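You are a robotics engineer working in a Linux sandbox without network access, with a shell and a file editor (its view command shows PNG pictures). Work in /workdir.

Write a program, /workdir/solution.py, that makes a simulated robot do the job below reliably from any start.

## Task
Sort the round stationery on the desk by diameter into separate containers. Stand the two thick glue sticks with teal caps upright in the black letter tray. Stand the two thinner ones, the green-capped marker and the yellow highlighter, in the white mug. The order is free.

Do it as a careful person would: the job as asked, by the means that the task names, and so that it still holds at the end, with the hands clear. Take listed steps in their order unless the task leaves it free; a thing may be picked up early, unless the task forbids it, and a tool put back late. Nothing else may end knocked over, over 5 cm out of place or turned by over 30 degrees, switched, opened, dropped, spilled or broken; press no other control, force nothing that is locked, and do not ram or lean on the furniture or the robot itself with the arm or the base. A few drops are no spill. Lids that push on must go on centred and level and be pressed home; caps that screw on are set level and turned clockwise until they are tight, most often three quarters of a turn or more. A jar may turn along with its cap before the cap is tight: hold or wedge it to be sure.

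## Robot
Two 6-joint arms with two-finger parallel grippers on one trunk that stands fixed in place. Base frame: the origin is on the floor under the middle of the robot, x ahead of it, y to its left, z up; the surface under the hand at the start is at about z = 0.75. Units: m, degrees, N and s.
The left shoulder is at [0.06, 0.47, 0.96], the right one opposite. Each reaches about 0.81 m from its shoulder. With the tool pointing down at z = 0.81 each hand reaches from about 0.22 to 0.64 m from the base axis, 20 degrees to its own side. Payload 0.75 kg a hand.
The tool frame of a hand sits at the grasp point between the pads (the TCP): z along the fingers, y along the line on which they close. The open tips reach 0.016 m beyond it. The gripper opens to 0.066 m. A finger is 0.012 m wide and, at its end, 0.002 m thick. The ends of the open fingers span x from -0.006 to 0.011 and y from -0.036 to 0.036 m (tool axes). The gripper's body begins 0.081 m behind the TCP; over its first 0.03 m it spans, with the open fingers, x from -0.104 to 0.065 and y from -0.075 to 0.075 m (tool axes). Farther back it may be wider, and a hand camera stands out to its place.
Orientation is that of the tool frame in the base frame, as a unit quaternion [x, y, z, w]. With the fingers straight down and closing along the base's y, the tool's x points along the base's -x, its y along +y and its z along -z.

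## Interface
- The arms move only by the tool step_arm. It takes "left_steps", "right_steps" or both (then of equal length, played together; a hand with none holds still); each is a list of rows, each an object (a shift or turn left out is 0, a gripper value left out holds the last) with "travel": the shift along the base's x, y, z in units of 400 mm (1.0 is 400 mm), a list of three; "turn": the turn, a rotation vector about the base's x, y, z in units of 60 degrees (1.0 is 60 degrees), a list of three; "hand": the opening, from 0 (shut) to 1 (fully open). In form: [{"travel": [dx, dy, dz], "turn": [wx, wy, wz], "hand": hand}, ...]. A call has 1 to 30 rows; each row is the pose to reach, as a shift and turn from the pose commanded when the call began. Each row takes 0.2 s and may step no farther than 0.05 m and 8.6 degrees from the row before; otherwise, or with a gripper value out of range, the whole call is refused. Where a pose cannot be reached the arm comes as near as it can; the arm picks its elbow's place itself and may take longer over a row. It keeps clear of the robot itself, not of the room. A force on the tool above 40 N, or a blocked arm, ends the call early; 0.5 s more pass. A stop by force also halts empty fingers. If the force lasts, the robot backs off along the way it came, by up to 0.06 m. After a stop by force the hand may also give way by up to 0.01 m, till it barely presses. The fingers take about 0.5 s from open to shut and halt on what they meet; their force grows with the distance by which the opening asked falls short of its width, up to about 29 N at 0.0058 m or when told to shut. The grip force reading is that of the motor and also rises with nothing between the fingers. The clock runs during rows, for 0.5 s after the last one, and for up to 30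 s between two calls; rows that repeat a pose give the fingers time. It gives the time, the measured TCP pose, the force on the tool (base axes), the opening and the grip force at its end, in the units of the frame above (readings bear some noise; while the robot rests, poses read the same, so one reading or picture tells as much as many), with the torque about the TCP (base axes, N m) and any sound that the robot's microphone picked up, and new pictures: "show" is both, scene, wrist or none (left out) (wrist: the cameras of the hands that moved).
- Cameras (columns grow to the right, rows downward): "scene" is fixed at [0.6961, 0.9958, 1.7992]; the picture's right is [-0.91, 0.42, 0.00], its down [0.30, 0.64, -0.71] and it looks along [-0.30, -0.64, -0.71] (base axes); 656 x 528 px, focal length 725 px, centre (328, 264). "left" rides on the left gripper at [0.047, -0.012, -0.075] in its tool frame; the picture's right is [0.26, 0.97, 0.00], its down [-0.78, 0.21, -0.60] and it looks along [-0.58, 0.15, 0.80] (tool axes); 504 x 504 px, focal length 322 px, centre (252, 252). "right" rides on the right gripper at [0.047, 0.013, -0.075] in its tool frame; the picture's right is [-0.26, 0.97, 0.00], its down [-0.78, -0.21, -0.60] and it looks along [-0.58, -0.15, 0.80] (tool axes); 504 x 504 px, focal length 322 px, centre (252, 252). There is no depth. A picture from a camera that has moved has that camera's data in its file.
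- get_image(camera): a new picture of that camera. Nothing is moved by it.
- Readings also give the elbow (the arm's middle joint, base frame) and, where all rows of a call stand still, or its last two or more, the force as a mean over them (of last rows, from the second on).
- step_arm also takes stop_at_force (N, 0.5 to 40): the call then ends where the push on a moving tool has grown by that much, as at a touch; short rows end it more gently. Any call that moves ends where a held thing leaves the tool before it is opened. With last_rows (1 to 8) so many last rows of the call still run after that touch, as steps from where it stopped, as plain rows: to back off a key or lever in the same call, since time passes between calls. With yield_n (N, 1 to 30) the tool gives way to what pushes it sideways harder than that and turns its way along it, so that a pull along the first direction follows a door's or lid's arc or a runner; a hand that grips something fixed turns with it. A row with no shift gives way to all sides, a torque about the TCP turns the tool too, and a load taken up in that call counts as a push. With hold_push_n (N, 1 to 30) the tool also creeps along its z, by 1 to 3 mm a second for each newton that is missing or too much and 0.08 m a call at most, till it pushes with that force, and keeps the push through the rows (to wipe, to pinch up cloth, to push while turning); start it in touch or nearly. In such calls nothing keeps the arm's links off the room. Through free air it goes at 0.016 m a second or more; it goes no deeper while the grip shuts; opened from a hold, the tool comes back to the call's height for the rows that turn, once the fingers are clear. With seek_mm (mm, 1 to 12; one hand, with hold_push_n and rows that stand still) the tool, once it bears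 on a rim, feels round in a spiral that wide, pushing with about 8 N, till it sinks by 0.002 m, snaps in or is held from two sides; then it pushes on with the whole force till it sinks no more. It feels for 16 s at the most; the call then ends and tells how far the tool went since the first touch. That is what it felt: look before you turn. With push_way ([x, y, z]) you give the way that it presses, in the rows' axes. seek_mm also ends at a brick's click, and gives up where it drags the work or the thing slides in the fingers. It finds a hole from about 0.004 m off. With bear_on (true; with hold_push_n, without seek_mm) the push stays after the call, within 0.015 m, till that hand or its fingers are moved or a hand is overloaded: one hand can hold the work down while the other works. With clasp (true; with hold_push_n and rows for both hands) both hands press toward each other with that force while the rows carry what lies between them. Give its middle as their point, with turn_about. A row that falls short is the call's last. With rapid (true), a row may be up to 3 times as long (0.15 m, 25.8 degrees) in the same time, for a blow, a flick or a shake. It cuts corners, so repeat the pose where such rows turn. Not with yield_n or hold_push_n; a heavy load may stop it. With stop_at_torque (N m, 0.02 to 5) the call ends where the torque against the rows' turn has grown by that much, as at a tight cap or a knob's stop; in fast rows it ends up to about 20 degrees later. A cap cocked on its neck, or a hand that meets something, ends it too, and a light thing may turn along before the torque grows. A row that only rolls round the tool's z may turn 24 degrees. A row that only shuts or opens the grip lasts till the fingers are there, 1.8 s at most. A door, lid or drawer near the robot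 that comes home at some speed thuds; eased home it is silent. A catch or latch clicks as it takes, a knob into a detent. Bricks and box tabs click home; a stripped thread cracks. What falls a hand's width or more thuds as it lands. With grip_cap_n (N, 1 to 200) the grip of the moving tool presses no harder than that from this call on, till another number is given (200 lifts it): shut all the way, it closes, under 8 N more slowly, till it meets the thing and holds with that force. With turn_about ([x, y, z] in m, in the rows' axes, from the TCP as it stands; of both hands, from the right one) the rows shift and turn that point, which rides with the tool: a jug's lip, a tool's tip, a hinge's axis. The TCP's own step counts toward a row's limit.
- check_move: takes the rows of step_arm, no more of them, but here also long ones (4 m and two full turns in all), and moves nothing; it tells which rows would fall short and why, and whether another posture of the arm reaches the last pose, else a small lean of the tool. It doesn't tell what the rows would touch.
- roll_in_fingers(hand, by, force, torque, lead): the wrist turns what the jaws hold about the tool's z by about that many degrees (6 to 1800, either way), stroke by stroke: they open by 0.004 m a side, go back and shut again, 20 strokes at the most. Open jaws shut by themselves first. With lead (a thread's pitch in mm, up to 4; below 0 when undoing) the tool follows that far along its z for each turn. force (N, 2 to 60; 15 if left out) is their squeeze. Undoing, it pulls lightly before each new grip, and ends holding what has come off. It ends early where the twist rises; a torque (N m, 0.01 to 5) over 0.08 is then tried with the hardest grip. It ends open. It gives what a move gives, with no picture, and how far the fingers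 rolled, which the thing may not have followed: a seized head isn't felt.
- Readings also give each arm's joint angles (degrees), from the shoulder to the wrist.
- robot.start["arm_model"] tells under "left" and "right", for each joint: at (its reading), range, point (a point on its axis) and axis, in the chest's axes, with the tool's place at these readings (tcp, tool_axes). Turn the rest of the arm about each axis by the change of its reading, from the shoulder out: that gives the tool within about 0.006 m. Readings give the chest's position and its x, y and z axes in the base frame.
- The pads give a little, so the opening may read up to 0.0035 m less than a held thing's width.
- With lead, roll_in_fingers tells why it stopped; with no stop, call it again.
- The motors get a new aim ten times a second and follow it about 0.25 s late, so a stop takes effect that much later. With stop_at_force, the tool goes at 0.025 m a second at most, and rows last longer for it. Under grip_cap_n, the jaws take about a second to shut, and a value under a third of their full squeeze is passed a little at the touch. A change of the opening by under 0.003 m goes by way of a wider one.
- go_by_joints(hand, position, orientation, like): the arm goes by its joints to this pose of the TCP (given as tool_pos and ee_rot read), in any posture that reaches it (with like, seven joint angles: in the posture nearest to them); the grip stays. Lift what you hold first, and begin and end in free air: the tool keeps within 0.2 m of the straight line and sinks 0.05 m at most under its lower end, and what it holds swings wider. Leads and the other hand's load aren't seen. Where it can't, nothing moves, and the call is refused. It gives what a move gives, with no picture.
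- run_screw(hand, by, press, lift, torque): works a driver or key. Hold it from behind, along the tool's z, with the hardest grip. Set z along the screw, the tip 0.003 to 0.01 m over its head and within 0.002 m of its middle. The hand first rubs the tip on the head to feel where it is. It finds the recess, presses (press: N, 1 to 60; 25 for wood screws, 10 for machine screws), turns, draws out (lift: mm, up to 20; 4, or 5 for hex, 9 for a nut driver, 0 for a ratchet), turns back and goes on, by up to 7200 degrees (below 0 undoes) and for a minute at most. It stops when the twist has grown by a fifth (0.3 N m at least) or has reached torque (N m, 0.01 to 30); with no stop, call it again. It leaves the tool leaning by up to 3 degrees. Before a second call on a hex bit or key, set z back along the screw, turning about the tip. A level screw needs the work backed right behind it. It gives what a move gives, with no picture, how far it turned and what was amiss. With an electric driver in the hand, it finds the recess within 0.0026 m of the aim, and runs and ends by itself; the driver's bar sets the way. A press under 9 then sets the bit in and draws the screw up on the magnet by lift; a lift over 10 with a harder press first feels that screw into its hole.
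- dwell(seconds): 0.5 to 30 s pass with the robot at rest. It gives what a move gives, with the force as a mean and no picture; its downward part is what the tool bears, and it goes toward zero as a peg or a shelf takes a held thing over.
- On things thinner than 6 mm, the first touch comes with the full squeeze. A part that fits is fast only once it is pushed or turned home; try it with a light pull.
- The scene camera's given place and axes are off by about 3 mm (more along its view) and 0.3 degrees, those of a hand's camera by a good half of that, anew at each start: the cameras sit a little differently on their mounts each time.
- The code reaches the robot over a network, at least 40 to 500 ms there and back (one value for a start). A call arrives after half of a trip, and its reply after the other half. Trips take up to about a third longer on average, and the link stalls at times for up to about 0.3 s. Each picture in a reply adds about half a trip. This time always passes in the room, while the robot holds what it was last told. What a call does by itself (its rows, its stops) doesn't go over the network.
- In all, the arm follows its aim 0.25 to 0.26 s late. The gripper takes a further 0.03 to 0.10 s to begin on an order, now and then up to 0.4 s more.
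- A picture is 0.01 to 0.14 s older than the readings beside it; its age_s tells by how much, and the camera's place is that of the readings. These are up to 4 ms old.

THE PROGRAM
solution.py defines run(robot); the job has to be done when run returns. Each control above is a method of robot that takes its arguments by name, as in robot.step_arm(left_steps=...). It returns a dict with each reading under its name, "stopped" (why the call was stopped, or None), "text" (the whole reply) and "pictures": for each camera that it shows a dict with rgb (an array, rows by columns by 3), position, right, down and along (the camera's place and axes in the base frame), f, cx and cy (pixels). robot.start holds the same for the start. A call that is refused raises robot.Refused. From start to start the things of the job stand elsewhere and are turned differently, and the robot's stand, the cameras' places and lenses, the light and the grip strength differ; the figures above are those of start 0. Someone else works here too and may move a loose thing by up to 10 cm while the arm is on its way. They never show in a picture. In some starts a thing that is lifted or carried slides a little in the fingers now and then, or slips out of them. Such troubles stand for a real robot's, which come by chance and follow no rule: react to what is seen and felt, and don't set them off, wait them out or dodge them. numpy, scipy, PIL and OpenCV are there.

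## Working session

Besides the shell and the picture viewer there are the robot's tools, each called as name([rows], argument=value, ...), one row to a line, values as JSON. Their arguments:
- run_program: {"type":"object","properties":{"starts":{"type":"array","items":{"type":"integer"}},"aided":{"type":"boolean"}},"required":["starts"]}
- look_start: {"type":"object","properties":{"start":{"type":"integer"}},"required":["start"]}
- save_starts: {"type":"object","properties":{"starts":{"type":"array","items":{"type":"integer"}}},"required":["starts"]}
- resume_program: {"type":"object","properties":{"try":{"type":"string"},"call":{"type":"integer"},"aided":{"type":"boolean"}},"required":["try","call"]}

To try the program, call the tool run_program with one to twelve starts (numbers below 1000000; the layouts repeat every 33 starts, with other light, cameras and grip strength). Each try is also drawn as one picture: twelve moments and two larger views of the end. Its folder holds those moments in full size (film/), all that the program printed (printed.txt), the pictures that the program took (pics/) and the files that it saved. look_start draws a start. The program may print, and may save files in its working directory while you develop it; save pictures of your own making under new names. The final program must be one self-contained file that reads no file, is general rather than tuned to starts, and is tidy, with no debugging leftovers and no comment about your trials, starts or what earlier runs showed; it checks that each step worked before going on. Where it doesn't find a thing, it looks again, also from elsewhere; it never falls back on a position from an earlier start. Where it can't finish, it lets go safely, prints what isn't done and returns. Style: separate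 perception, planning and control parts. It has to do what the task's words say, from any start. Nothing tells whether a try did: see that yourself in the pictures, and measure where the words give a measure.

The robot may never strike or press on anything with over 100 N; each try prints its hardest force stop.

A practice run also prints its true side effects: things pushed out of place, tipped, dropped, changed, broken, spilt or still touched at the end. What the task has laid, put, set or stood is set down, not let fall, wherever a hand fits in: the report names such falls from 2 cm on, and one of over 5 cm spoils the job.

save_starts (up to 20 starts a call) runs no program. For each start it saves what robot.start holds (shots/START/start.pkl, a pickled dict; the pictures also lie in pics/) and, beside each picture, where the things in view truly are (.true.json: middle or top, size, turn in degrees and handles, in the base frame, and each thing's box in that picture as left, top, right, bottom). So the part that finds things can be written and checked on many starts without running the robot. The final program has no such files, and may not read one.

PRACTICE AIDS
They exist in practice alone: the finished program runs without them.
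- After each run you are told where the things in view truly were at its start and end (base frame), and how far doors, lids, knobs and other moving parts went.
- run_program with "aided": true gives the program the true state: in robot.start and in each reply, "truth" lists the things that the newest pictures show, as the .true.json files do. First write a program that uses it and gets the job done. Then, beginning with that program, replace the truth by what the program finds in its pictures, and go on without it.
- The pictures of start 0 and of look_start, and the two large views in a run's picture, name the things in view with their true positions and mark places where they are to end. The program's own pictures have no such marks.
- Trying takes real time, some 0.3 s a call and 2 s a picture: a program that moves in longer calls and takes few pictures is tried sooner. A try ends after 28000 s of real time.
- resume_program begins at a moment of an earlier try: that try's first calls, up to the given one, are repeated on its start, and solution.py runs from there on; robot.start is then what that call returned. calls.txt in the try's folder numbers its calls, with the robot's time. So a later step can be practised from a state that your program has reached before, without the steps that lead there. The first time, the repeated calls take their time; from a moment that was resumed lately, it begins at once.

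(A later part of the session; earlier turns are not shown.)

```bash
cd /workdir; cat src/5_planning.py
```

```text
# ---------------------------------------------------------------- planning

class Setback(Exception):
    """A step did not work out and has to be planned again."""


@dataclass
class Move:
    """A straight way in to a pose at which a rod is grasped or set down."""
    side: str
    rod: Thing
    anchor: Thing           # the thing to which the goal is fixed
    goal: np.ndarray        # in the anchor's frame: the tool's pose for a grasp, else the rod's
    posture: np.ndarray
    opening: float
    cost: float
    way_out: np.ndarray = None      # from the goal to the hover pose
    route: list = None              # postures that lead to the hover pose


class Space:
    """The room that one arm has, given all that is known."""

    MARGINS = {Rod: 0.003, Mug: 0.003, Tray: 0.005, Monitor: 0.009}
    PLATFORM = (-0.4, -0.63, 0), (0.175, 0.63, 0.833)
    POLE = (-0.4, -0.08, 0), (-0.1, 0.08, 2)
    HAND_HULL = np.array([(-0.015, 0, -0.105), (0, 0, -0.03), (0, 0, -0.18)]), np.array([0.11, 0.06, 0.06])

    def __init__(self, world, side, other_posture=None):
        self.world, self.side, self.chain = world, side, world.chains[side]
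        other = SIDES[side == "left"]
        q = world.posture(other) if other_posture is None else other_posture
        links = world.chains[other].link_balls(q)
        self.other_arm = (np.vstack([carry(world.chains[other].tool(q), self.HAND_HULL[0]), links[0]]),
                          np.r_[self.HAND_HULL[1], links[1]])
        self.things = [thing for thing in world.things if thing.T is not None and not thing.hand]
        tops = [thing.T[2, 3] + abs(thing.T[2, 2]) * thing.shape.length / 2 for thing in self.things
                if isinstance(thing.shape, Rod)]
        self.ceiling = max(tops + [DESK + 0.1]) + 0.02

    def postures(self, T):
        return self.chain.postures(shifted(T, -self.world.shift(self.side)))

    def tool(self, q):
        return shifted(self.chain.tool(q), self.world.shift(self.side))

    def line(self, posture, A, B, count=None):
        """Postures that take the tool straight from A to B, starting near posture; None if there are none."""
        twist = twist_between(A, B)
        count = count or int(max(norm(twist[3:]) / 0.012, norm(twist[:3]) / (4 * DEG))) + 1
        options, possible = self.chain.postures(np.array([
            shifted(twisted(A, twist * k / count), -self.world.shift(self.side)) for k in range(count + 1)]), 0.01)
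        wrist = abs(options[0] - posture).sum(1).argmin()
        smooth = abs(np.diff(options[:, wrist], axis=0)).max() < 14 * DEG
        return options[:, wrist] if smooth and possible[1:, wrist].all() else None

    def room(self, points, radii, without=None):
        """How far balls stay from all things, beyond the margins."""
        return np.min([thing.shape.distance(carry(inv(thing.T), points)) - self.MARGINS[type(thing.shape)]
                       for thing in self.things if thing is not without] + [np.ones(points.shape[:-1])], 0) - radii

    def gap(self, q, opening, load=None, without=None, aloft=False):
        """For each posture: the least room that the arm, and its load (rod, pose in the hand), have."""
        middles, radii = self.chain.balls(q, opening)
        middles, is_tip = middles + self.world.shift(self.side), radii < 0.0135
        is_tip[2 * sum(len(xs) for xs, *_ in Chain.FINGER):] = False
        radii = radii + np.where(is_tip, 0, 0.003)
        radii[-10:] += 0.006
        height = middles[..., 2] - radii - (self.ceiling - 0.01 if aloft else DESK)
        robot = [box_distance(middles, *box) for box in (self.PLATFORM, self.POLE)]
        robot += [tube_distance(middles - chain.shoulder, -1, 0.1, -0.2, 0.04) for chain in self.world.chains.values()]
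        robot.append((norm(middles[..., None, :] - self.other_arm[0], axis=-1) - self.other_arm[1]).min(-1) - 0.03)
        gaps = [self.room(middles, radii, without), (np.min(robot, 0) - radii - 0.004)[..., :-4],
                np.where(is_tip & (height > -0.002) & (not aloft), 1, height)]
        if load is not None:
            middles, radii = load[0].shape.balls()
            middles = carry(self.tool(q) @ load[1], middles)
            gaps.append(self.room(middles, radii, load[0]) + (0 if aloft else 0.003))
            gaps += [middles[..., 2] - radii - self.ceiling + 0.01] if aloft else []
        return np.min([gap.min(-1) for gap in gaps], 0)

    def load(self):
        rod = self.world.held(self.side)
        return rod and (rod, rod.T)

    def ways_out(self, T, opening, load, slanted=False):
        """Straight shifts that bring the hand, and its load, from T to above all loose things."""
        middles, radii = self.chain.hand_balls(opening)
        if load is not None:
            middles, radii = np.vstack([middles, carry(load[1], load[0].shape.balls()[0])]), np.r_[radii, load[0].shape.balls()[1]]
        rise = max(self.ceiling + 0.012 - np.min(carry(T, middles)[:, 2] - radii), 0)
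        ways = [-T[:3, 2], unit(UP - T[:3, 2]), UP] if load is None else [UP, unit(UP - T[:3, 2])]
        ways += [unit(UP + 0.8 * aside) for aside in heading(np.arange(0, 360, 45) * DEG)] if slanted else []
        return [way * rise / way[2] for way in ways if way[2] > 0.55]

    def way_out(self, posture, T, ways, *burden):
        """The first of the ways that has about as much room as any: its shift, its postures and its room."""
        lines = [(way, self.line(posture, T, shifted(T, way))) for way in ways]
        found = [(way, line, self.gap(line[1:], *burden).min()) for way, line in lines if line is not None]
        enough = min(max([gap for *_, gap in found], default=0) - MM, 0.008)
        return next((entry for entry in found if entry[2] >= enough), (None, None, -1))

    def route(self, start, goal, opening, load, rng):
        """Postures that lead from start to goal above all loose things; None if there are none."""
        ends = np.array([start, goal])
        end_gaps = np.minimum(self.gap(ends, opening, load, aloft=True) - 2 * MM, 0.008)
        front = min(self.tool(ends)[:, 0, 3].min(), 0.35) - (0.04 if load else 0.15)

        def is_free(q):
            nearness = np.maximum(1 - abs(q[:, None] - ends).max(-1) / (25 * DEG), 0)
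            needed = (0.008 + nearness * (end_gaps - 0.008)).min(1)
            return (self.gap(q, opening, load, aloft=True) > needed) & (self.tool(q)[:, 0, 3] > front)

        def is_open(a, b):
            return is_free(np.linspace(a, b, int(abs(b - a).max() / (2.5 * DEG)) + 3)[1:-1]).all()

        if is_open(start, goal):
            return [goal]
        noise = rng.normal(size=(900, 6)) * rng.uniform(0.2, 1.5, (900, 1)) * np.radians([15, 15, 18, 25, 25, 25])
        nodes = start + rng.uniform(-0.1, 1.1, (900, 1)).clip(0, 1) * (goal - start) + noise
        nodes = nodes[np.all((nodes > Chain.LIMITS[:, 0] + 0.1) & (nodes < Chain.LIMITS[:, 1] - 0.1), 1)]
        nodes = np.vstack([ends, nodes[is_free(nodes) & (abs(nodes[:, 4]) > 0.15)][:200]])
        lengths = norm((nodes[:, None] - nodes) * (2, 2, 2, 1, 1, 0.7), axis=-1) ** 1.2 + 0.4
        proven = set()
        for _ in range(250):
            before, chain = dijkstra(lengths, indices=0, return_predecessors=True)[1], [1]
            while before[chain[0]] >= 0:
                chain.insert(0, before[chain[0]])
            if chain[0] != 0:
                return None
            for edge in zip(chain, chain[1:]):
                if edge not in proven and not is_open(*nodes[list(edge)]):
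                    lengths[edge] = lengths[edge[::-1]] = np.inf
                    break
                proven.add(edge)
            else:
                return list(nodes[chain[1:]])
        return None


def awkwardness(q):
    """Cost of postures with a straight wrist, a stretched elbow or a joint near its end."""
    to_end = np.minimum(q - Chain.LIMITS[:, 0], Chain.LIMITS[:, 1] - q)
    return (np.maximum(1 - abs(q[..., 4]) / (40 * DEG), 0) ** 2 * 4 + np.maximum(1 - q[..., 2] / (70 * DEG), 0) * 2
            + np.sum(np.maximum(1 - to_end / (20 * DEG), 0) ** 2, -1))


def tightness(gap):
    return np.where(gap > 0, 0.012 / (np.maximum(gap, 0) + 0.004), np.inf)


class Planner:
    LOOKOUT = np.radians([35, -25, 95, 0, 82, 0])

    def __init__(self, world):
        self.world, self.rng = world, np.random.default_rng(1)

    def grips(self, rod):
        """Poses of the rod in the hand, each with its cost: held near an end, the rest pointing away from the hand."""
        shape, found = rod.shape, []
        for angle in np.arange(-90, 91, 7.5) * DEG:
            reach = (shape.radius - 0.0032 - 0.0025 * np.cos(angle)) / max(abs(np.sin(angle)), 0.01)
            between_pads = np.array([0.0025, 0, max(0.0135 - reach, 0.003)])
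            for way in (1,) if rod in self.world.sticks else (1, -1):
                R = turn(1, np.pi * (way > 0) - angle)
                for from_end, dislike in ((0.006 + 0.13 * shape.length, 0), (0.012, 0.8), (0.4 * shape.length, 1.0)):
                    H = pose(R, between_pads - way * (shape.length / 2 - from_end) * R[:, 2])
                    found.append((H, dislike + 2.0 * (way < 0)))
        return found

    def spots(self, rod, into):
        """Poses in which the rod may be set down in a container or on the desk (None), with their costs."""
        world, shape, yaws = self.world, rod.shape, np.arange(0, 360, 15) * DEG
        if into is world.mug:
            mug, feet = into.shape, np.vstack([np.zeros(3), 0.008 * heading(yaws[::4]), 0.016 * heading(yaws[::2])])
            yaw, lean, foot = (a.ravel() for a in np.meshgrid(yaws, np.radians([-18, -11, -5, 5, 11, 18]), range(len(feet))))
            R, feet = turn(2, yaw) @ turn(1, lean), feet[foot]
            floor = mug.floor + 0.6 * shape.radius * abs(np.sin(lean)) - 0.5 * MM
            poses = into.T @ pose(R, feet + floor[:, None] * UP + R[..., 2] * shape.length / 2)
            costs = -25 * np.sum(feet * heading(yaw), 1) * np.sign(lean) + 0.5
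        else:
            if into is world.tray:
                grid = np.mgrid[-0.06:0.061:0.03, -0.105:0.106:0.035, 0:1].reshape(3, -1).T
                places, costs = carry(into.T, grid + (into.shape.floor - MM) * UP), 8 * norm(grid, axis=1)
            else:
                places = np.mgrid[0.36:0.53:0.04, -0.2:0.21:0.04, DESK:1:1].reshape(3, -1).T
                places = places[[world.level(place) == DESK for place in places]]
                costs = 5 * norm(places[:, :2] - (0.42, 0), axis=1)
            rests = [pose(turn(2, yaw), shape.length / 2 * UP) for yaw in yaws] if shape.stripes else []
            if into is None:
                rests += [pose(lying(yaw) @ turn(2, roll), shape.radius * UP) for yaw in yaws[::2] for roll in (0, np.pi)]
            poses = np.array([shifted(rest, place) for place in places for rest in rests])
            costs = np.repeat(costs, len(rests)) + 3 * (poses[:, 2, 2] < 0.5) * bool(shape.stripes)
        middles, radii = shape.balls()
        room = Space(world, "left").room(carry(poses, middles[2:]), radii[2:], rod).min(1)
        costs = costs + tightness(room) + (0 if into is world.mug else 3 * np.maximum(1 - room / 0.06, 0))
        best = np.argsort(costs)[:min(np.isfinite(costs).sum(), 700)]
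        return poses[best], costs[best]

    def ranked(self, space, tools, costs, start, *burden):
        """The tool poses that the arm can take, the best first: (cost, index, posture)."""
        options, possible = space.postures(tools)
        index, wrist = np.nonzero(possible & (abs(options[..., 4]) > 12 * DEG) & np.isfinite(costs)[:, None])
        q = options[index, wrist]
        if not len(q):
            return []
        costs = costs[index] + awkwardness(q) + tightness(space.gap(q, *burden))
        costs += 0.12 * norm(q - start, axis=1) + self.rng.uniform(0, 0.05, len(q))
        return [(costs[k], index[k], q[k]) for k in np.argsort(costs) if np.isfinite(costs[k])]

    def settings(self, space, rod, H, into, spots, start):
        """Ways to set down a rod that is held as H, the best first."""
        poses, costs = spots
        if into is self.world.mug and H[:3, 2] @ H[:3, 3] > 0:
            poses = poses @ pose(turn(1, np.pi))
        tools, shut = poses @ inv(H), 2 * rod.shape.radius
        opening = shut + (0.01 if into is self.world.mug else 0.02)
        for cost, k, q in self.ranked(space, tools, costs, start, opening, None, rod)[:25]:
            way = space.ways_out(tools[k], shut, (rod, H))[0]
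            if into is self.world.mug:
                way = poses[k][:3, 2] * way[2] / poses[k][2, 2]
            way, line, gap = space.way_out(q, tools[k], [way], shut, (rod, H), rod)
            if gap > 0 and space.gap(line[-1:], shut, (rod, H), rod, True)[0] > 0 and space.way_out(
                    q, tools[k], space.ways_out(tools[k], opening, None), opening, None, rod)[2] > 0:
                anchor = into or self.world.monitor
                yield Move(space.side, rod, anchor, inv(anchor.T) @ poses[k], line[-1], opening, cost, way)

    def plan_setting(self, side, into):
        rod, space, start = self.world.held(side), Space(self.world, side), self.world.posture(side)
        for move in self.settings(space, rod, rod.T, into, self.spots(rod, into), start):
            move.route = space.route(start, move.posture, 2 * rod.shape.radius, space.load(), self.rng)
            if move.route:
                return move
        return None

    def graspings(self, space, rod):
        """Grasps that an arm can take, the best first: (cost, posture, tool pose, opening, grip number)."""
        grips, axis = self.grips(rod), rod.T[:3, 2]
        is_flat = abs(axis[2]) < 0.7
        level = unit(np.cross(UP, axis)) if is_flat else unit(np.cross(axis, (1, 0, 0)))
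        T = pose(np.array([np.cross(level, axis), level, axis]).T, rod.T[:3, 3])
        rolls = np.radians([0, 180, 12, -12, 168, 192] if is_flat else np.arange(0, 360, 15))
        tools = (T @ pose(turn(2, rolls)) @ inv(np.array([H for H, _ in grips]))[:, None]).reshape(-1, 4, 4)
        tilts = np.arccos(np.clip(-tools[:, 2, 2], -1, 1)) * -np.sign(tools[:, 2, 0])
        costs = np.repeat([cost for _, cost in grips], len(rolls)) + 0.8 * (tilts - 20 * DEG) ** 2
        found = []
        for spare, dislike in ((0.022, 0), (0.011, 1.2)):
            opening = 2 * rod.shape.radius + spare
            middles, radii = space.chain.hand_balls(opening)
            sunk = self.world.level(T[:3, 3]) + 0.6 * MM - np.min(carry(tools, middles[:4])[..., 2] - radii[:4], 1)
            back = np.maximum(sunk, 0) / np.maximum(-tools[:, 2, 2], 0.1)
            raised = shifted(tools, -back[:, None] * tools[:, :3, 2])
            ranked = self.ranked(space, raised, np.where(back < 0.004, costs + 600 * back + dislike, np.inf),
                                 self.world.posture(space.side), opening, None, rod)
            found += [(cost, q, raised[k], opening, k // len(rolls)) for cost, k, q in ranked]
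        return sorted(found, key=lambda entry: entry[0])

    def plan_grasp(self, rod, into):
        """The best grasp from which the rod can be set down there; the other arm is taken to be at its lookout."""
        grips, spots, moves, onward = self.grips(rod), self.spots(rod, into), [], {}
        for side in SIDES:
            space = Space(self.world, side, self.LOOKOUT)
            for cost, q, tool, opening, grip in self.graspings(space, rod)[:400]:
                if len(moves) > 3 and cost + min(onward.values()) > sorted(m.cost for m in moves)[3]:
                    break
                load = rod, grips[grip][0]
                key = side, grip, q[4] > 0
                if key not in onward:
                    setting = next(self.settings(space, *load, into, spots, q), None)
                    onward[key] = setting.cost if setting else np.inf
                if onward[key] == np.inf:
                    continue
                way, line, gap = space.way_out(q, tool, space.ways_out(tool, opening, None), opening, None, rod)
                shut = 2 * rod.shape.radius
                if gap > 0 and space.gap(line[-1:], opening, None, rod, True)[0] > 0 and space.way_out(
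                        q, tool, space.ways_out(tool, shut, load, True), shut, load, rod)[2] > -2 * MM:
                    total = cost + onward[key] + 0.5 * tightness(gap) + awkwardness(line).max()
                    moves.append(Move(side, rod, rod, inv(rod.T) @ tool, line[-1], opening, total, way))
        for move in sorted(moves, key=lambda move: move.cost)[:12]:
            space = Space(self.world, move.side, self.LOOKOUT)
            move.route = space.route(self.world.posture(move.side), move.posture, FULL_OPENING, None, self.rng)
            if move.route:
                return move
        return None

    def plan_view(self, side, point, tried):
        """A route to a posture from which the hand's camera has a clear view of a point, unlike the eyes tried."""
        world, space = self.world, Space(self.world, side)
        yaw, tilt, roll, away = (a.ravel() for a in np.meshgrid(
            np.arange(0, 360, 20) * DEG, np.radians([0, 20, 40]), (0, np.pi), (0.26, 0.36)))
        R = turn(2, yaw) @ turn(1, np.pi - tilt) @ turn(2, roll)
        eyes = point - away[:, None] * (R @ unit(np.array([-0.2, 0, 1])))
        tools = pose(R, eyes - R @ world.cameras[side].T[:3, 3])
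        sights = point + np.linspace(0.25, 1, 25)[:, None] * (eyes - point)[:, None]
        blocked = np.minimum(world.distance(sights), (norm(sights[..., None, :] - space.other_arm[0], axis=-1)
                                                      - space.other_arm[1]).min(-1) + 0.04).min(1) < 0.005
        costs = 4.0 * blocked + sum(3 * np.exp(-norm(eyes - eye, axis=1) / 0.1) for eye in tried)
        for _, k, q in self.ranked(space, tools, costs, world.posture(side), FULL_OPENING, None, None, True)[:5]:
            route = space.route(world.posture(side), q, FULL_OPENING, None, self.rng)
            if route:
                return route, eyes[k]
        return None, None
```

```bash
cd /workdir; cat src/6_control.py src/7_job.py; cat dev/hook.py; cat dev/lib.py dev/tr.py dev/util.py; ls runs/005_start0 runs/004_start1 pics | head -60
```

```text
# ---------------------------------------------------------------- control

class Arm:
    """Moves one arm to true poses, making up for its joints' offsets, sag and friction."""

    FRICTION = np.radians([0.2, 1.05, 0.48, 0.22, 0.28, 0.25])
    SAG = np.radians([0, 0.2, 0.11, 0.7, 0.47, 0])

    def __init__(self, robot, world, side):
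        self.robot, self.world, self.side, self.chain = robot, world, side, world.chains[side]
        self.resume()

    def sag(self, joints):
        return self.SAG * self.chain.gravity(joints)

    def resume(self):
        """Forgets how far the joints trail their aims."""
        joints = self.world.joints[self.side]
        self.aim, self.ways = joints + self.sag(joints), np.zeros(6)
        self.middle = np.zeros(6)

    def aims(self, postures):
        """The joint aims that take the arm through these true postures."""
        at, aims = self.world.joints[self.side], []
        for joints in np.asarray(postures) - self.world.offsets(self.side):
            moves = abs(joints - at) > 0.08 * DEG
            self.ways, at = np.where(moves, np.sign(joints - at), self.ways), np.where(moves, joints, at)
            aims.append(at + self.sag(at) + self.middle + self.ways * self.FRICTION)
        return aims

    def call(self, control, **arguments):
        try:
            reply = control(**arguments)
        except self.robot.Refused as refusal:
            raise Setback(f"a move was refused: {refusal}") from None
        self.world.read(reply)
        return reply

    def arrive(self, reply, aim):
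        """Learns from where the joints came to rest."""
        if reply["stopped"]:
            self.resume()
            raise Setback(f"the {self.side} arm was stopped: {reply['stopped']}")
        joints = self.world.joints[self.side]
        self.aim, self.middle = aim, aim - joints - self.sag(joints) - self.ways * self.FRICTION

    def travel(self, route):
        for goal in route:
            start = self.world.posture(self.side)
            for posture in np.linspace(start, goal, self.legs(start, goal) + 1)[1:]:
                self.middle = np.zeros(6)
                aim = self.aims([posture])[0]
                T = self.chain.tool(aim)
                self.arrive(self.call(
                    self.robot.go_by_joints, hand=self.side, position=T[:3, 3].tolist(),
                    orientation=Rotation.from_matrix(T[:3, :3]).as_quat().tolist(),
                    like=np.insert(np.degrees(aim), 2, 0).tolist()), aim)

    def legs(self, start, goal):
        """Into how many legs a swing has to be cut so that none strays far from a straight line."""
        for count in range(1, 6):
            tips = self.chain.tool(np.linspace(start, goal, 8 * count + 1))[:, :3, 3]
            legs = [tips[8 * k:8 * k + 9] for k in range(count)]
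            if all(leg[:, 2].min() > min(leg[0, 2], leg[-1, 2]) - 0.03
                   and norm(leg - np.linspace(leg[0], leg[-1], 9), axis=1).max() < 0.14 for leg in legs):
                break
        return count

    def follow(self, postures):
        for first in range(0, len(postures), 30):
            aims, rows = self.aims(postures[first:first + 30]), []
            for aim in aims:
                twist = twist_between(self.chain.tool(self.aim), self.chain.tool(aim))
                rows.append({"travel": (twist[3:] / 0.4).tolist(), "turn": (twist[:3] / (60 * DEG)).tolist()})
            self.arrive(self.call(self.robot.step_arm, **{self.side + "_steps": rows}), aims[-1])

    def glide(self, goal, pace, tolerance=None):
        """Takes the tool straight to goal, by pace in each row, and corrects it till it is within the tolerance."""
        space = Space(self.world, self.side)
        for _ in range(4):
            posture = self.world.posture(self.side)
            twist = twist_between(space.tool(posture), goal)
            count = int(max(norm(twist[3:]) / pace, norm(twist[:3]) / (3 * DEG))) + 1
            line = space.line(posture, space.tool(posture), goal, count)
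            if line is None:
                raise Setback(f"the {self.side} arm cannot go straight there")
            self.follow(line[1:])
            miss = twist_between(self.world.tool(self.side), goal)
            if tolerance is None or max(norm(miss[3:]), 0.08 * norm(miss[:3])) < tolerance:
                return

    def set_opening(self, *openings):
        rows = [{"hand": float(np.clip(opening / FULL_OPENING, 0, 1))} for opening in openings + openings[-1:]]
        self.call(self.robot.step_arm, **{self.side + "_steps": rows})


# ---------------------------------------------------------------- the job

class Job:
    ROUNDS = 30
    SEARCH_POINTS = [(0.42, -0.05), (0.40, -0.35), (0.42, 0.30), (0.60, 0.05), (0.30, 0.10), (0.55, -0.30)]

    def __init__(self, robot):
        self.robot, self.world = robot, World(robot.start)
        self.planner = Planner(self.world)
        self.arms = {side: Arm(robot, self.world, side) for side in SIDES}
        self.rods = [*self.world.sticks, self.world.highlighter, self.world.marker]

    # Looking

    def look(self):
        self.world.observe(self.robot.step_arm(left_steps=[{}], right_steps=[{}], show="both"))

    def look_from_elsewhere(self, thing, hands, is_enough):
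        """Takes a free hand's camera to other views of a thing, or over the desk, till is_enough() holds."""
        tried, points = [], [np.array([x, y, DESK + 0.04]) for x, y in self.SEARCH_POINTS]
        for attempt in range(len(points)):
            if is_enough():
                break
            if thing.T is None:
                point = points.pop(0)
            elif attempt < 3:
                point = self.world.where(thing)[:3, 3] + {Mug: 0.09, Monitor: 0.15}.get(type(thing.shape), 0.02) * UP
            else:
                break
            for side in sorted(hands, key=lambda side: norm(self.world.chains[side].shoulder - point)):
                route, eye = self.planner.plan_view(side, point, tried)
                if route:
                    self.arms[side].set_opening(FULL_OPENING)
                    self.arms[side].travel(route)
                    tried.append(eye)
                    self.look()
                    break
        return is_enough()

    def make_sure_of(self, thing):
        """Sees to it that the thing is in sight now, and that two cameras have placed it."""
        if not self.look_from_elsewhere(thing, SIDES, lambda: thing.T is not None and len(thing.eyes) > 1 and (
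                thing.witnesses or thing is self.world.monitor)) and thing.T is None:
            raise Setback(f"the {thing.name} is not to be seen")

    # Moving

    def check_load(self, side):
        rod = self.world.held(side)
        if rod and self.world.openings[side] < rod.shape.radius:
            self.world.lose(rod)
            raise Setback(f"the {rod.name} slipped out of the hand")

    def withdraw(self, side, without=None):
        """Brings a hand, and what it holds, straight up above all loose things."""
        space, posture, opening = Space(self.world, side), self.world.posture(side), self.world.openings[side]
        tool = space.tool(posture)
        ways = space.ways_out(tool, opening, space.load(), True)
        rod = self.world.held(side)
        if rod and self.world.mug.T is not None and norm((self.world.where(rod) - self.world.mug.T)[:2, 3]) < 0.035:
            axis = self.world.where(rod)[:3, 2]
            ways = [axis * ways[0][2] / axis[2]] * int(abs(axis[2]) > 0.8) + ways
        if ways[0][2] > 0.008:
            way = space.way_out(posture, tool, ways, opening, space.load(), without)[0]
            if way is None:
                raise Setback(f"the {side} hand has no way up")
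            self.arms[side].glide(shifted(tool, way), 0.012)

    def park(self, side):
        world = self.world
        if abs(world.posture(side) - Planner.LOOKOUT).max() < 6 * DEG:
            return False
        space = Space(world, side)
        route = space.route(world.posture(side), Planner.LOOKOUT, FULL_OPENING, space.load(), self.planner.rng)
        if not route:
            raise Setback(f"the {side} arm has no way back")
        self.arms[side].travel(route)
        if not world.held(side):
            self.arms[side].set_opening(FULL_OPENING)
        return True

    def approach(self, move):
        """Takes the hand in to the goal in stages, and checks before each that all is still as planned."""
        world, arm, anchor = self.world, self.arms[move.side], move.anchor
        finding, is_setting = anchor.finding, bool(move.rod.hand)
        arm.travel(move.route)
        near = unit(move.way_out) * min(0.025 if is_setting else 0.045, norm(move.way_out))
        for stage, short in enumerate((near, 0 * near, 0 * near)):
            self.look()
            self.check_load(move.side)
            if stage == 0 and anchor is not world.monitor:
                self.look_from_elsewhere(anchor, [SIDES[move.side == "left"]],
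                                         lambda: anchor.witnesses or anchor.finding != finding or anchor.T is None)
            if anchor.T is None or anchor.finding != finding:
                raise Setback(f"the {anchor.name} is not where it was")
            space, posture = Space(world, move.side), world.posture(move.side)
            goal = anchor.T @ move.goal @ (inv(move.rod.T) if is_setting else np.eye(4))
            miss = twist_between(world.tool(move.side), goal)
            if stage == 2 and norm(miss[3:]) < 0.002 and norm(miss[:3]) < 2 * DEG:
                return
            for start, end in ((shifted(goal, short), goal), (space.tool(posture), shifted(goal, short))):
                line = space.line(posture, start, end)
                if line is None or space.gap(line[1:], world.openings[move.side], space.load(), move.rod).min() < -0.003:
                    raise Setback(f"the way in with the {move.rod.name} is not free")
            arm.glide(shifted(goal, short), 0.012 if stage == 0 else 0.005, 0.002 if stage == 0 else 0.001)

    def pick_up(self, move):
        world, arm, rod = self.world, self.arms[move.side], move.rod
        self.park(SIDES[move.side == "left"])
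        arm.set_opening(move.opening)
        self.approach(move)
        width = 2 * rod.shape.radius
        arm.set_opening(width + 0.006, width, 0, 0)
        if abs(world.openings[move.side] - width + 0.002) > 0.004:
            arm.set_opening(move.opening)
            raise Setback(f"the fingers did not close on the {rod.name}")
        world.grasp(rod, move.side)
        self.withdraw(move.side)
        self.look()
        self.check_load(move.side)

    def set_down(self, side):
        """Sets what a hand holds into its container or, where that cannot be reached, on the desk."""
        world, rod = self.world, self.world.held(side)
        home = world.home(rod)
        if home.T is None:
            self.look_from_elsewhere(home, [SIDES[side == "left"]], lambda: home.T is not None)
        self.park(SIDES[side == "left"])
        move = home.T is not None and self.planner.plan_setting(side, home) or self.planner.plan_setting(side, None)
        if not move:
            raise Setback(f"there is no way to set the {rod.name} down")
        self.approach(move)
        self.arms[side].set_opening(2 * rod.shape.radius, (2 * rod.shape.radius + move.opening) / 2, move.opening)
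        world.release(rod)
        self.withdraw(side, rod)
        self.look()

    def recover(self):
        """After a setback: brings the hands clear and looks afresh."""
        for side in SIDES:
            try:
                self.check_load(side)
            except Setback as setback:
                print(setback)
            self.withdraw(side)
        self.look()

    def next_step(self, failures):
        """Does the next thing that needs doing. Returns whether all is done."""
        world = self.world
        for side in SIDES:
            if world.held(side):
                self.set_down(side)
                return False
        waiting = [rod for rod in self.rods if not world.is_home(rod)]
        if not waiting or any(rod.T is None for rod in waiting):
            if sum(self.park(side) for side in SIDES):
                self.look()
                return False
        if not waiting:
            for rod in self.rods:
                self.make_sure_of(rod)
            for side in SIDES:
                self.park(side)
            return all(world.is_home(rod) for rod in self.rods)
        rod = min(waiting, key=lambda rod: failures.count(rod) // 3)
        failures.append(rod)
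        for thing in (world.monitor, world.home(rod), rod):
            self.make_sure_of(thing)
        if world.is_home(rod):
            return False
        move = self.planner.plan_grasp(rod, world.home(rod)) or self.planner.plan_grasp(rod, None)
        if not move:
            raise Setback(f"there is no way to grasp the {rod.name}")
        self.pick_up(move)
        return False

    def sort(self):
        self.world.observe({**self.robot.start, "pictures": {"scene": self.robot.start["pictures"]["scene"]}})
        for side in SIDES:
            self.park(side)
        self.look()
        failures, troubled = [], False
        for _ in range(self.ROUNDS):
            try:
                if troubled:
                    self.recover()
                troubled = False
                if self.next_step(failures):
                    print("Done: the glue sticks stand in the letter tray and the pens in the mug.")
                    return
            except Setback as setback:
                print(setback)
                troubled = True
        print("Not done:", ", ".join(rod.name for rod in self.rods if not self.world.is_home(rod)))


def run(robot):
    Job(robot).sort()


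# ---- development harness
import pickle, time, traceback
_NAMES={'mug':'mug','marker':'marker pen','highlighter':'highlighter','first glue stick':'glue stick','second glue stick':'glue stick','letter tray':'tray','monitor':'right monitor power key'}
def _pack(r):
    if not isinstance(r,dict): return r
    r=dict(r);r['pictures']={c:{**p,'rgb':cv2.imencode('.png',np.ascontiguousarray(p['rgb']))[1].tobytes()} for c,p in r.get('pictures',{}).items()};return r
class _Rec:
    def __init__(s,robot): s.r=robot;s.start=robot.start;s.Refused=robot.Refused;s.log=[('start',{},_pack(robot.start))]
    def __getattr__(s,n):
        def f(**k):
            try: r=getattr(s.r,n)(**k)
            except s.Refused as e: s.log.append((n,k,str(e)));raise
            s.log.append((n,k,_pack(r)));return r
        return f
def _short(w,r):
    out=[]
    for t in w.things:
        tag=t.name[:3]+('@' if t.hand else ':')
        if t.T is None: out.append(tag+'-');continue
        E=w.where(t);c=[]
        for x in r.get('truth',[]):
            if x['name']==_NAMES[t.name]:
                p=np.array(x.get('centre',x.get('top')),float)
                if t is w.mug: p=p-.019*heading(x['yaw']*DEG)-.0475*UP
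                if t is w.tray: p=p-.004*UP
                if t is w.monitor: p=p+[-.04,.002,-.116]
                c.append(E[:3,3]-p)
        e='%.0f,%.0f,%.0f'%tuple(min(c,key=norm)/MM+0) if c else '(%.0f,%.0f,%.0f)'%tuple(E[:3,3]/MM)
        out.append(tag+e.replace('-0','0')+''.join(sorted(c[0].upper() for c in t.witnesses))+('#%d'%t.finding if t.finding>1 else '')+('^%d'%np.degrees(np.arccos(np.clip(E[2,2],-1,1))) if isinstance(t.shape,Rod) and 3<abs(np.degrees(np.arccos(np.clip(E[2,2],-1,1)))-90)<87 else ''))
    return ' '.join(out)
def _instrument(n):
    ob=World.observe
    def observe(w,r):
        t=time.process_time();ob(w,r);print(' [%d] look %.0fs'%(n(),time.process_time()-t),_short(w,r),flush=True)
    World.observe=observe
    gl=Arm.glide
    def glide(a,goal,pace,tolerance=None):
        k=n();gl(a,goal,pace,tolerance);m=twist_between(a.world.tool(a.side),goal)
        print(' [%d] glide x%d miss %.1fmm %.1fdeg'%(n(),n()-k,norm(m[3:])/MM,norm(m[:3])/DEG))
    Arm.glide=glide
    ap=Job.approach
    def approach(j,m):
        T=m.anchor.T@m.goal@(inv(m.rod.T) if m.rod.hand else np.eye(4))
        print('[%d] %s %s %s cost %.1f tilt %.0f q %s route %d open %.0f at %s'%(n(),'SET' if m.rod.hand else 'PICK',m.rod.name,m.side,m.cost,np.degrees(np.arccos(np.clip(-T[2,2],-1,1))*-np.sign(T[2,0])),np.degrees(m.posture).round().astype(int),len(m.route),m.opening/MM,(T[:3,3]/MM).round().astype(int)),flush=True)
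        if m.rod.hand: print('   held',(m.rod.T[:3,3]/MM).round(1),'%.1f'%np.degrees(np.arctan2(m.rod.T[0,2],m.rod.T[2,2])),'width %.1f'%(j.world.openings[m.side]/MM))
        ap(j,m)
    Job.approach=approach
_run=run
def run(robot):
    rec=_Rec(robot);_instrument(lambda:len(rec.log)-1)
    try: _run(rec)
    except Exception: print(traceback.format_exc())
    finally: pickle.dump(rec.log,open('log.pkl','wb'))
import glob,sys,os,importlib.util
def build():
    return ''.join(open(f).read() for f in sorted(glob.glob('/workdir/src/*.py')))
_p='/tmp/_built_%d.py'%os.getpid();open(_p,'w').write(build())
_spec=importlib.util.spec_from_file_location('_built',_p);S=importlib.util.module_from_spec(_spec);sys.modules['_built']=S;_spec.loader.exec_module(S)
from _built import *
from lib import *
from util import *
def true_things(th,keyxy=None):
    out=[]
    for t in th:
        n=t['name'];y=t.get('yaw',0)*DEG
        if n=='glue stick' and t['tilt']<20: out.append((n,GLUE_STICK,pose(p=[*t['centre'][:2],t['foot_top_z'][0]+.0485])))
        if n=='marker pen': out.append((n,MARKER,pose(lying(y),[*t['centre'][:2],.759])))
        if n=='highlighter': out.append((n,HIGHLIGHTER,pose(lying(y),[*t['centre'][:2],.7583])))
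        if n=='mug': out.append((n,Mug(),pose(turn(2,y),np.r_[t['centre'][:2],.75]-.019*heading(y))))
        if n=='tray': out.append((n,Tray(),pose(turn(2,y),[*t['top'][:2],.75])))
    if keyxy is not None: out.append(('monitor',Monitor(),pose(turn(2,-3.4*DEG),[keyxy[0]-.04,keyxy[1]+.002,.75])))
    return out
def toolpose(r,side): return pose(Rotation.from_quat(r[side+'_ee_rot']).as_matrix(),r[side+'_tool_pos'])
def joints(r,side): return np.radians(np.delete(r[side+'_joint angles'],2))
def draw(im,pic,shape,T,hidden=None,k=2):
    o=Outline(pic,shape,T,hidden);off,f,seen=o.measure(2)
    for p,a,b,c in zip(o.pixels,off,f,seen):
        cv2.circle(im,tuple(np.round(((p+.5)*k-.5)*16).astype(int)),18,(0,255,0) if b else (255,0,0) if c else (90,90,255),-1,cv2.LINE_AA,4)
NAMES={'mug':'mug','marker':'marker pen','highlighter':'highlighter','first glue stick':'glue stick','second glue stick':'glue stick','letter tray':'tray','monitor':'monitor'}
def errors(w,TH):
    out={}
    for t in w.things:
        c=[T for n,sh,T in TH if n==NAMES[t.name]]
        if t.T is None: out[t.name]=None;continue
        if not c: out[t.name]=(np.zeros(3),0);continue
        E=w.where(t);T=min(c,key=lambda T:norm(T[:3,3]-E[:3,3]))
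        a=np.degrees(np.arccos(np.clip(E[:3,2]@T[:3,2] if t.shape.is_round else abs(E[:3,0]@T[:3,0]),-1,1)))
        out[t.name]=((E[:3,3]-T[:3,3])/MM,a)
    return out
def short(w,TH):
    e=errors(w,TH)
    return ' '.join('%s:%s'%(t.name[:3],'-' if e[t.name] is None else '%.0f,%.0f,%.0f/%.0f%s#%d'%(*e[t.name][0],e[t.name][1],''.join(c[0].upper() for c in t.witnesses),t.finding)) for t in w.things)
def overlay(w,reply,k=1,cams=('scene','left','right'),gamma=.8):
    ims=[]
    for c in cams:
        if c not in reply['pictures']: continue
        d=reply['pictures'][c];pic=Picture(c,d);w.aim(pic)
        pic.blank_robot([w.arm_balls(o) for o in SIDES if o!=c],(w.told[c],w.openings[c]) if c in SIDES else None)
        im=cv2.resize((255*(np.asarray(d['rgb'])/255.)**gamma).astype('u1'),None,fx=k,fy=k,interpolation=cv2.INTER_CUBIC)
        for t in w.things:
            if t.T is not None: draw(im,pic,t.shape,w.where(t),w.hiding(t),k)
        ims.append(im)
    return ims
def trace(w,names):
    f=w.follow
    def follow(t,pics):
        T=w.where(t);m=f(t,pics)
        if t.name in names: print('   ',t.name,(T[:3,3]/MM).round(),T[:3,2].round(2),'->',(w.where(t)[:3,3]/MM).round(),[(p.camera,x.shown,x.missed) for p,x in zip(pics,m)])
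        return m
    w.follow=follow
import json,pickle,numpy as np,cv2
def load(s): return pickle.load(open(f'/workdir/shots/{s}/start.pkl','rb'))
def truth(s):
    T={}
    for c in ['scene','left','right']:
        for t in json.load(open(f'/workdir/shots/{s}/pics/000_{c}.true.json'))['things']:
            T[(t['name'],tuple(t.get('centre',t.get('top'))))]=t
    return list(T.values())
KEY={0:(.549,-.217),23:(.599,-.217),24:(.649,-.217),26:(.549,-.217),28:(.599,-.267)}
def key(s):
    for k in (s,s%33,s%33+33):
        try:
            for t in truth(k):
                if 'power key' in t['name']: return t['centre'][:2]
        except Exception: pass
    return KEY[s%33]
def proj(p,X):
    q=(np.asarray(X,float)-p['position'])@np.array([p['right'],p['down'],p['along']]).T
    return q[...,:2]/q[...,2:]*p['f']+[p['cx']-.5,p['cy']-.5]
def back(p,u,v,z):
    d=p['along']+p['right']*(u+.5-p['cx'])/p['f']+p['down']*(v+.5-p['cy'])/p['f']
    return p['position']+d*(z-p['position'][2])/d[2]
def drawbox(im,p,c,yaw,lo,hi,col,k=1):
    C=np.array([[x,y,z] for x in(lo[0],hi[0]) for y in(lo[1],hi[1]) for z in(lo[2],hi[2])]);a=np.radians(yaw)
    C=C@np.array([[np.cos(a),np.sin(a),0],[-np.sin(a),np.cos(a),0],[0,0,1]])+c
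    for i in range(8):
        for j in range(i):
            if bin(i^j).count('1')==1:
                X=np.linspace(C[i],C[j],40);X=X[(X-p['position'])@p['along']>.05]
                if len(X)>1: cv2.polylines(im,[np.round(((proj(p,X)+.5)*k-.5)*16).astype('i4')],False,col,1,cv2.LINE_AA,4)
def tile(ims,cols,out):
    h=max(i.shape[0] for i in ims);w=max(i.shape[1] for i in ims);rows=(len(ims)+cols-1)//cols
    S=np.zeros((rows*h,cols*w,3),'u1')
    for k,i in enumerate(ims): S[k//cols*h:k//cols*h+i.shape[0],k%cols*w:k%cols*w+i.shape[1]]=i
    cv2.imwrite(out,S[...,::-1])
pics:

runs/004_start1:
calls.txt
film.png
log.pkl
printed.txt
solution.py

runs/005_start0:
calls.txt
film.png
printed.txt
solution.py
```

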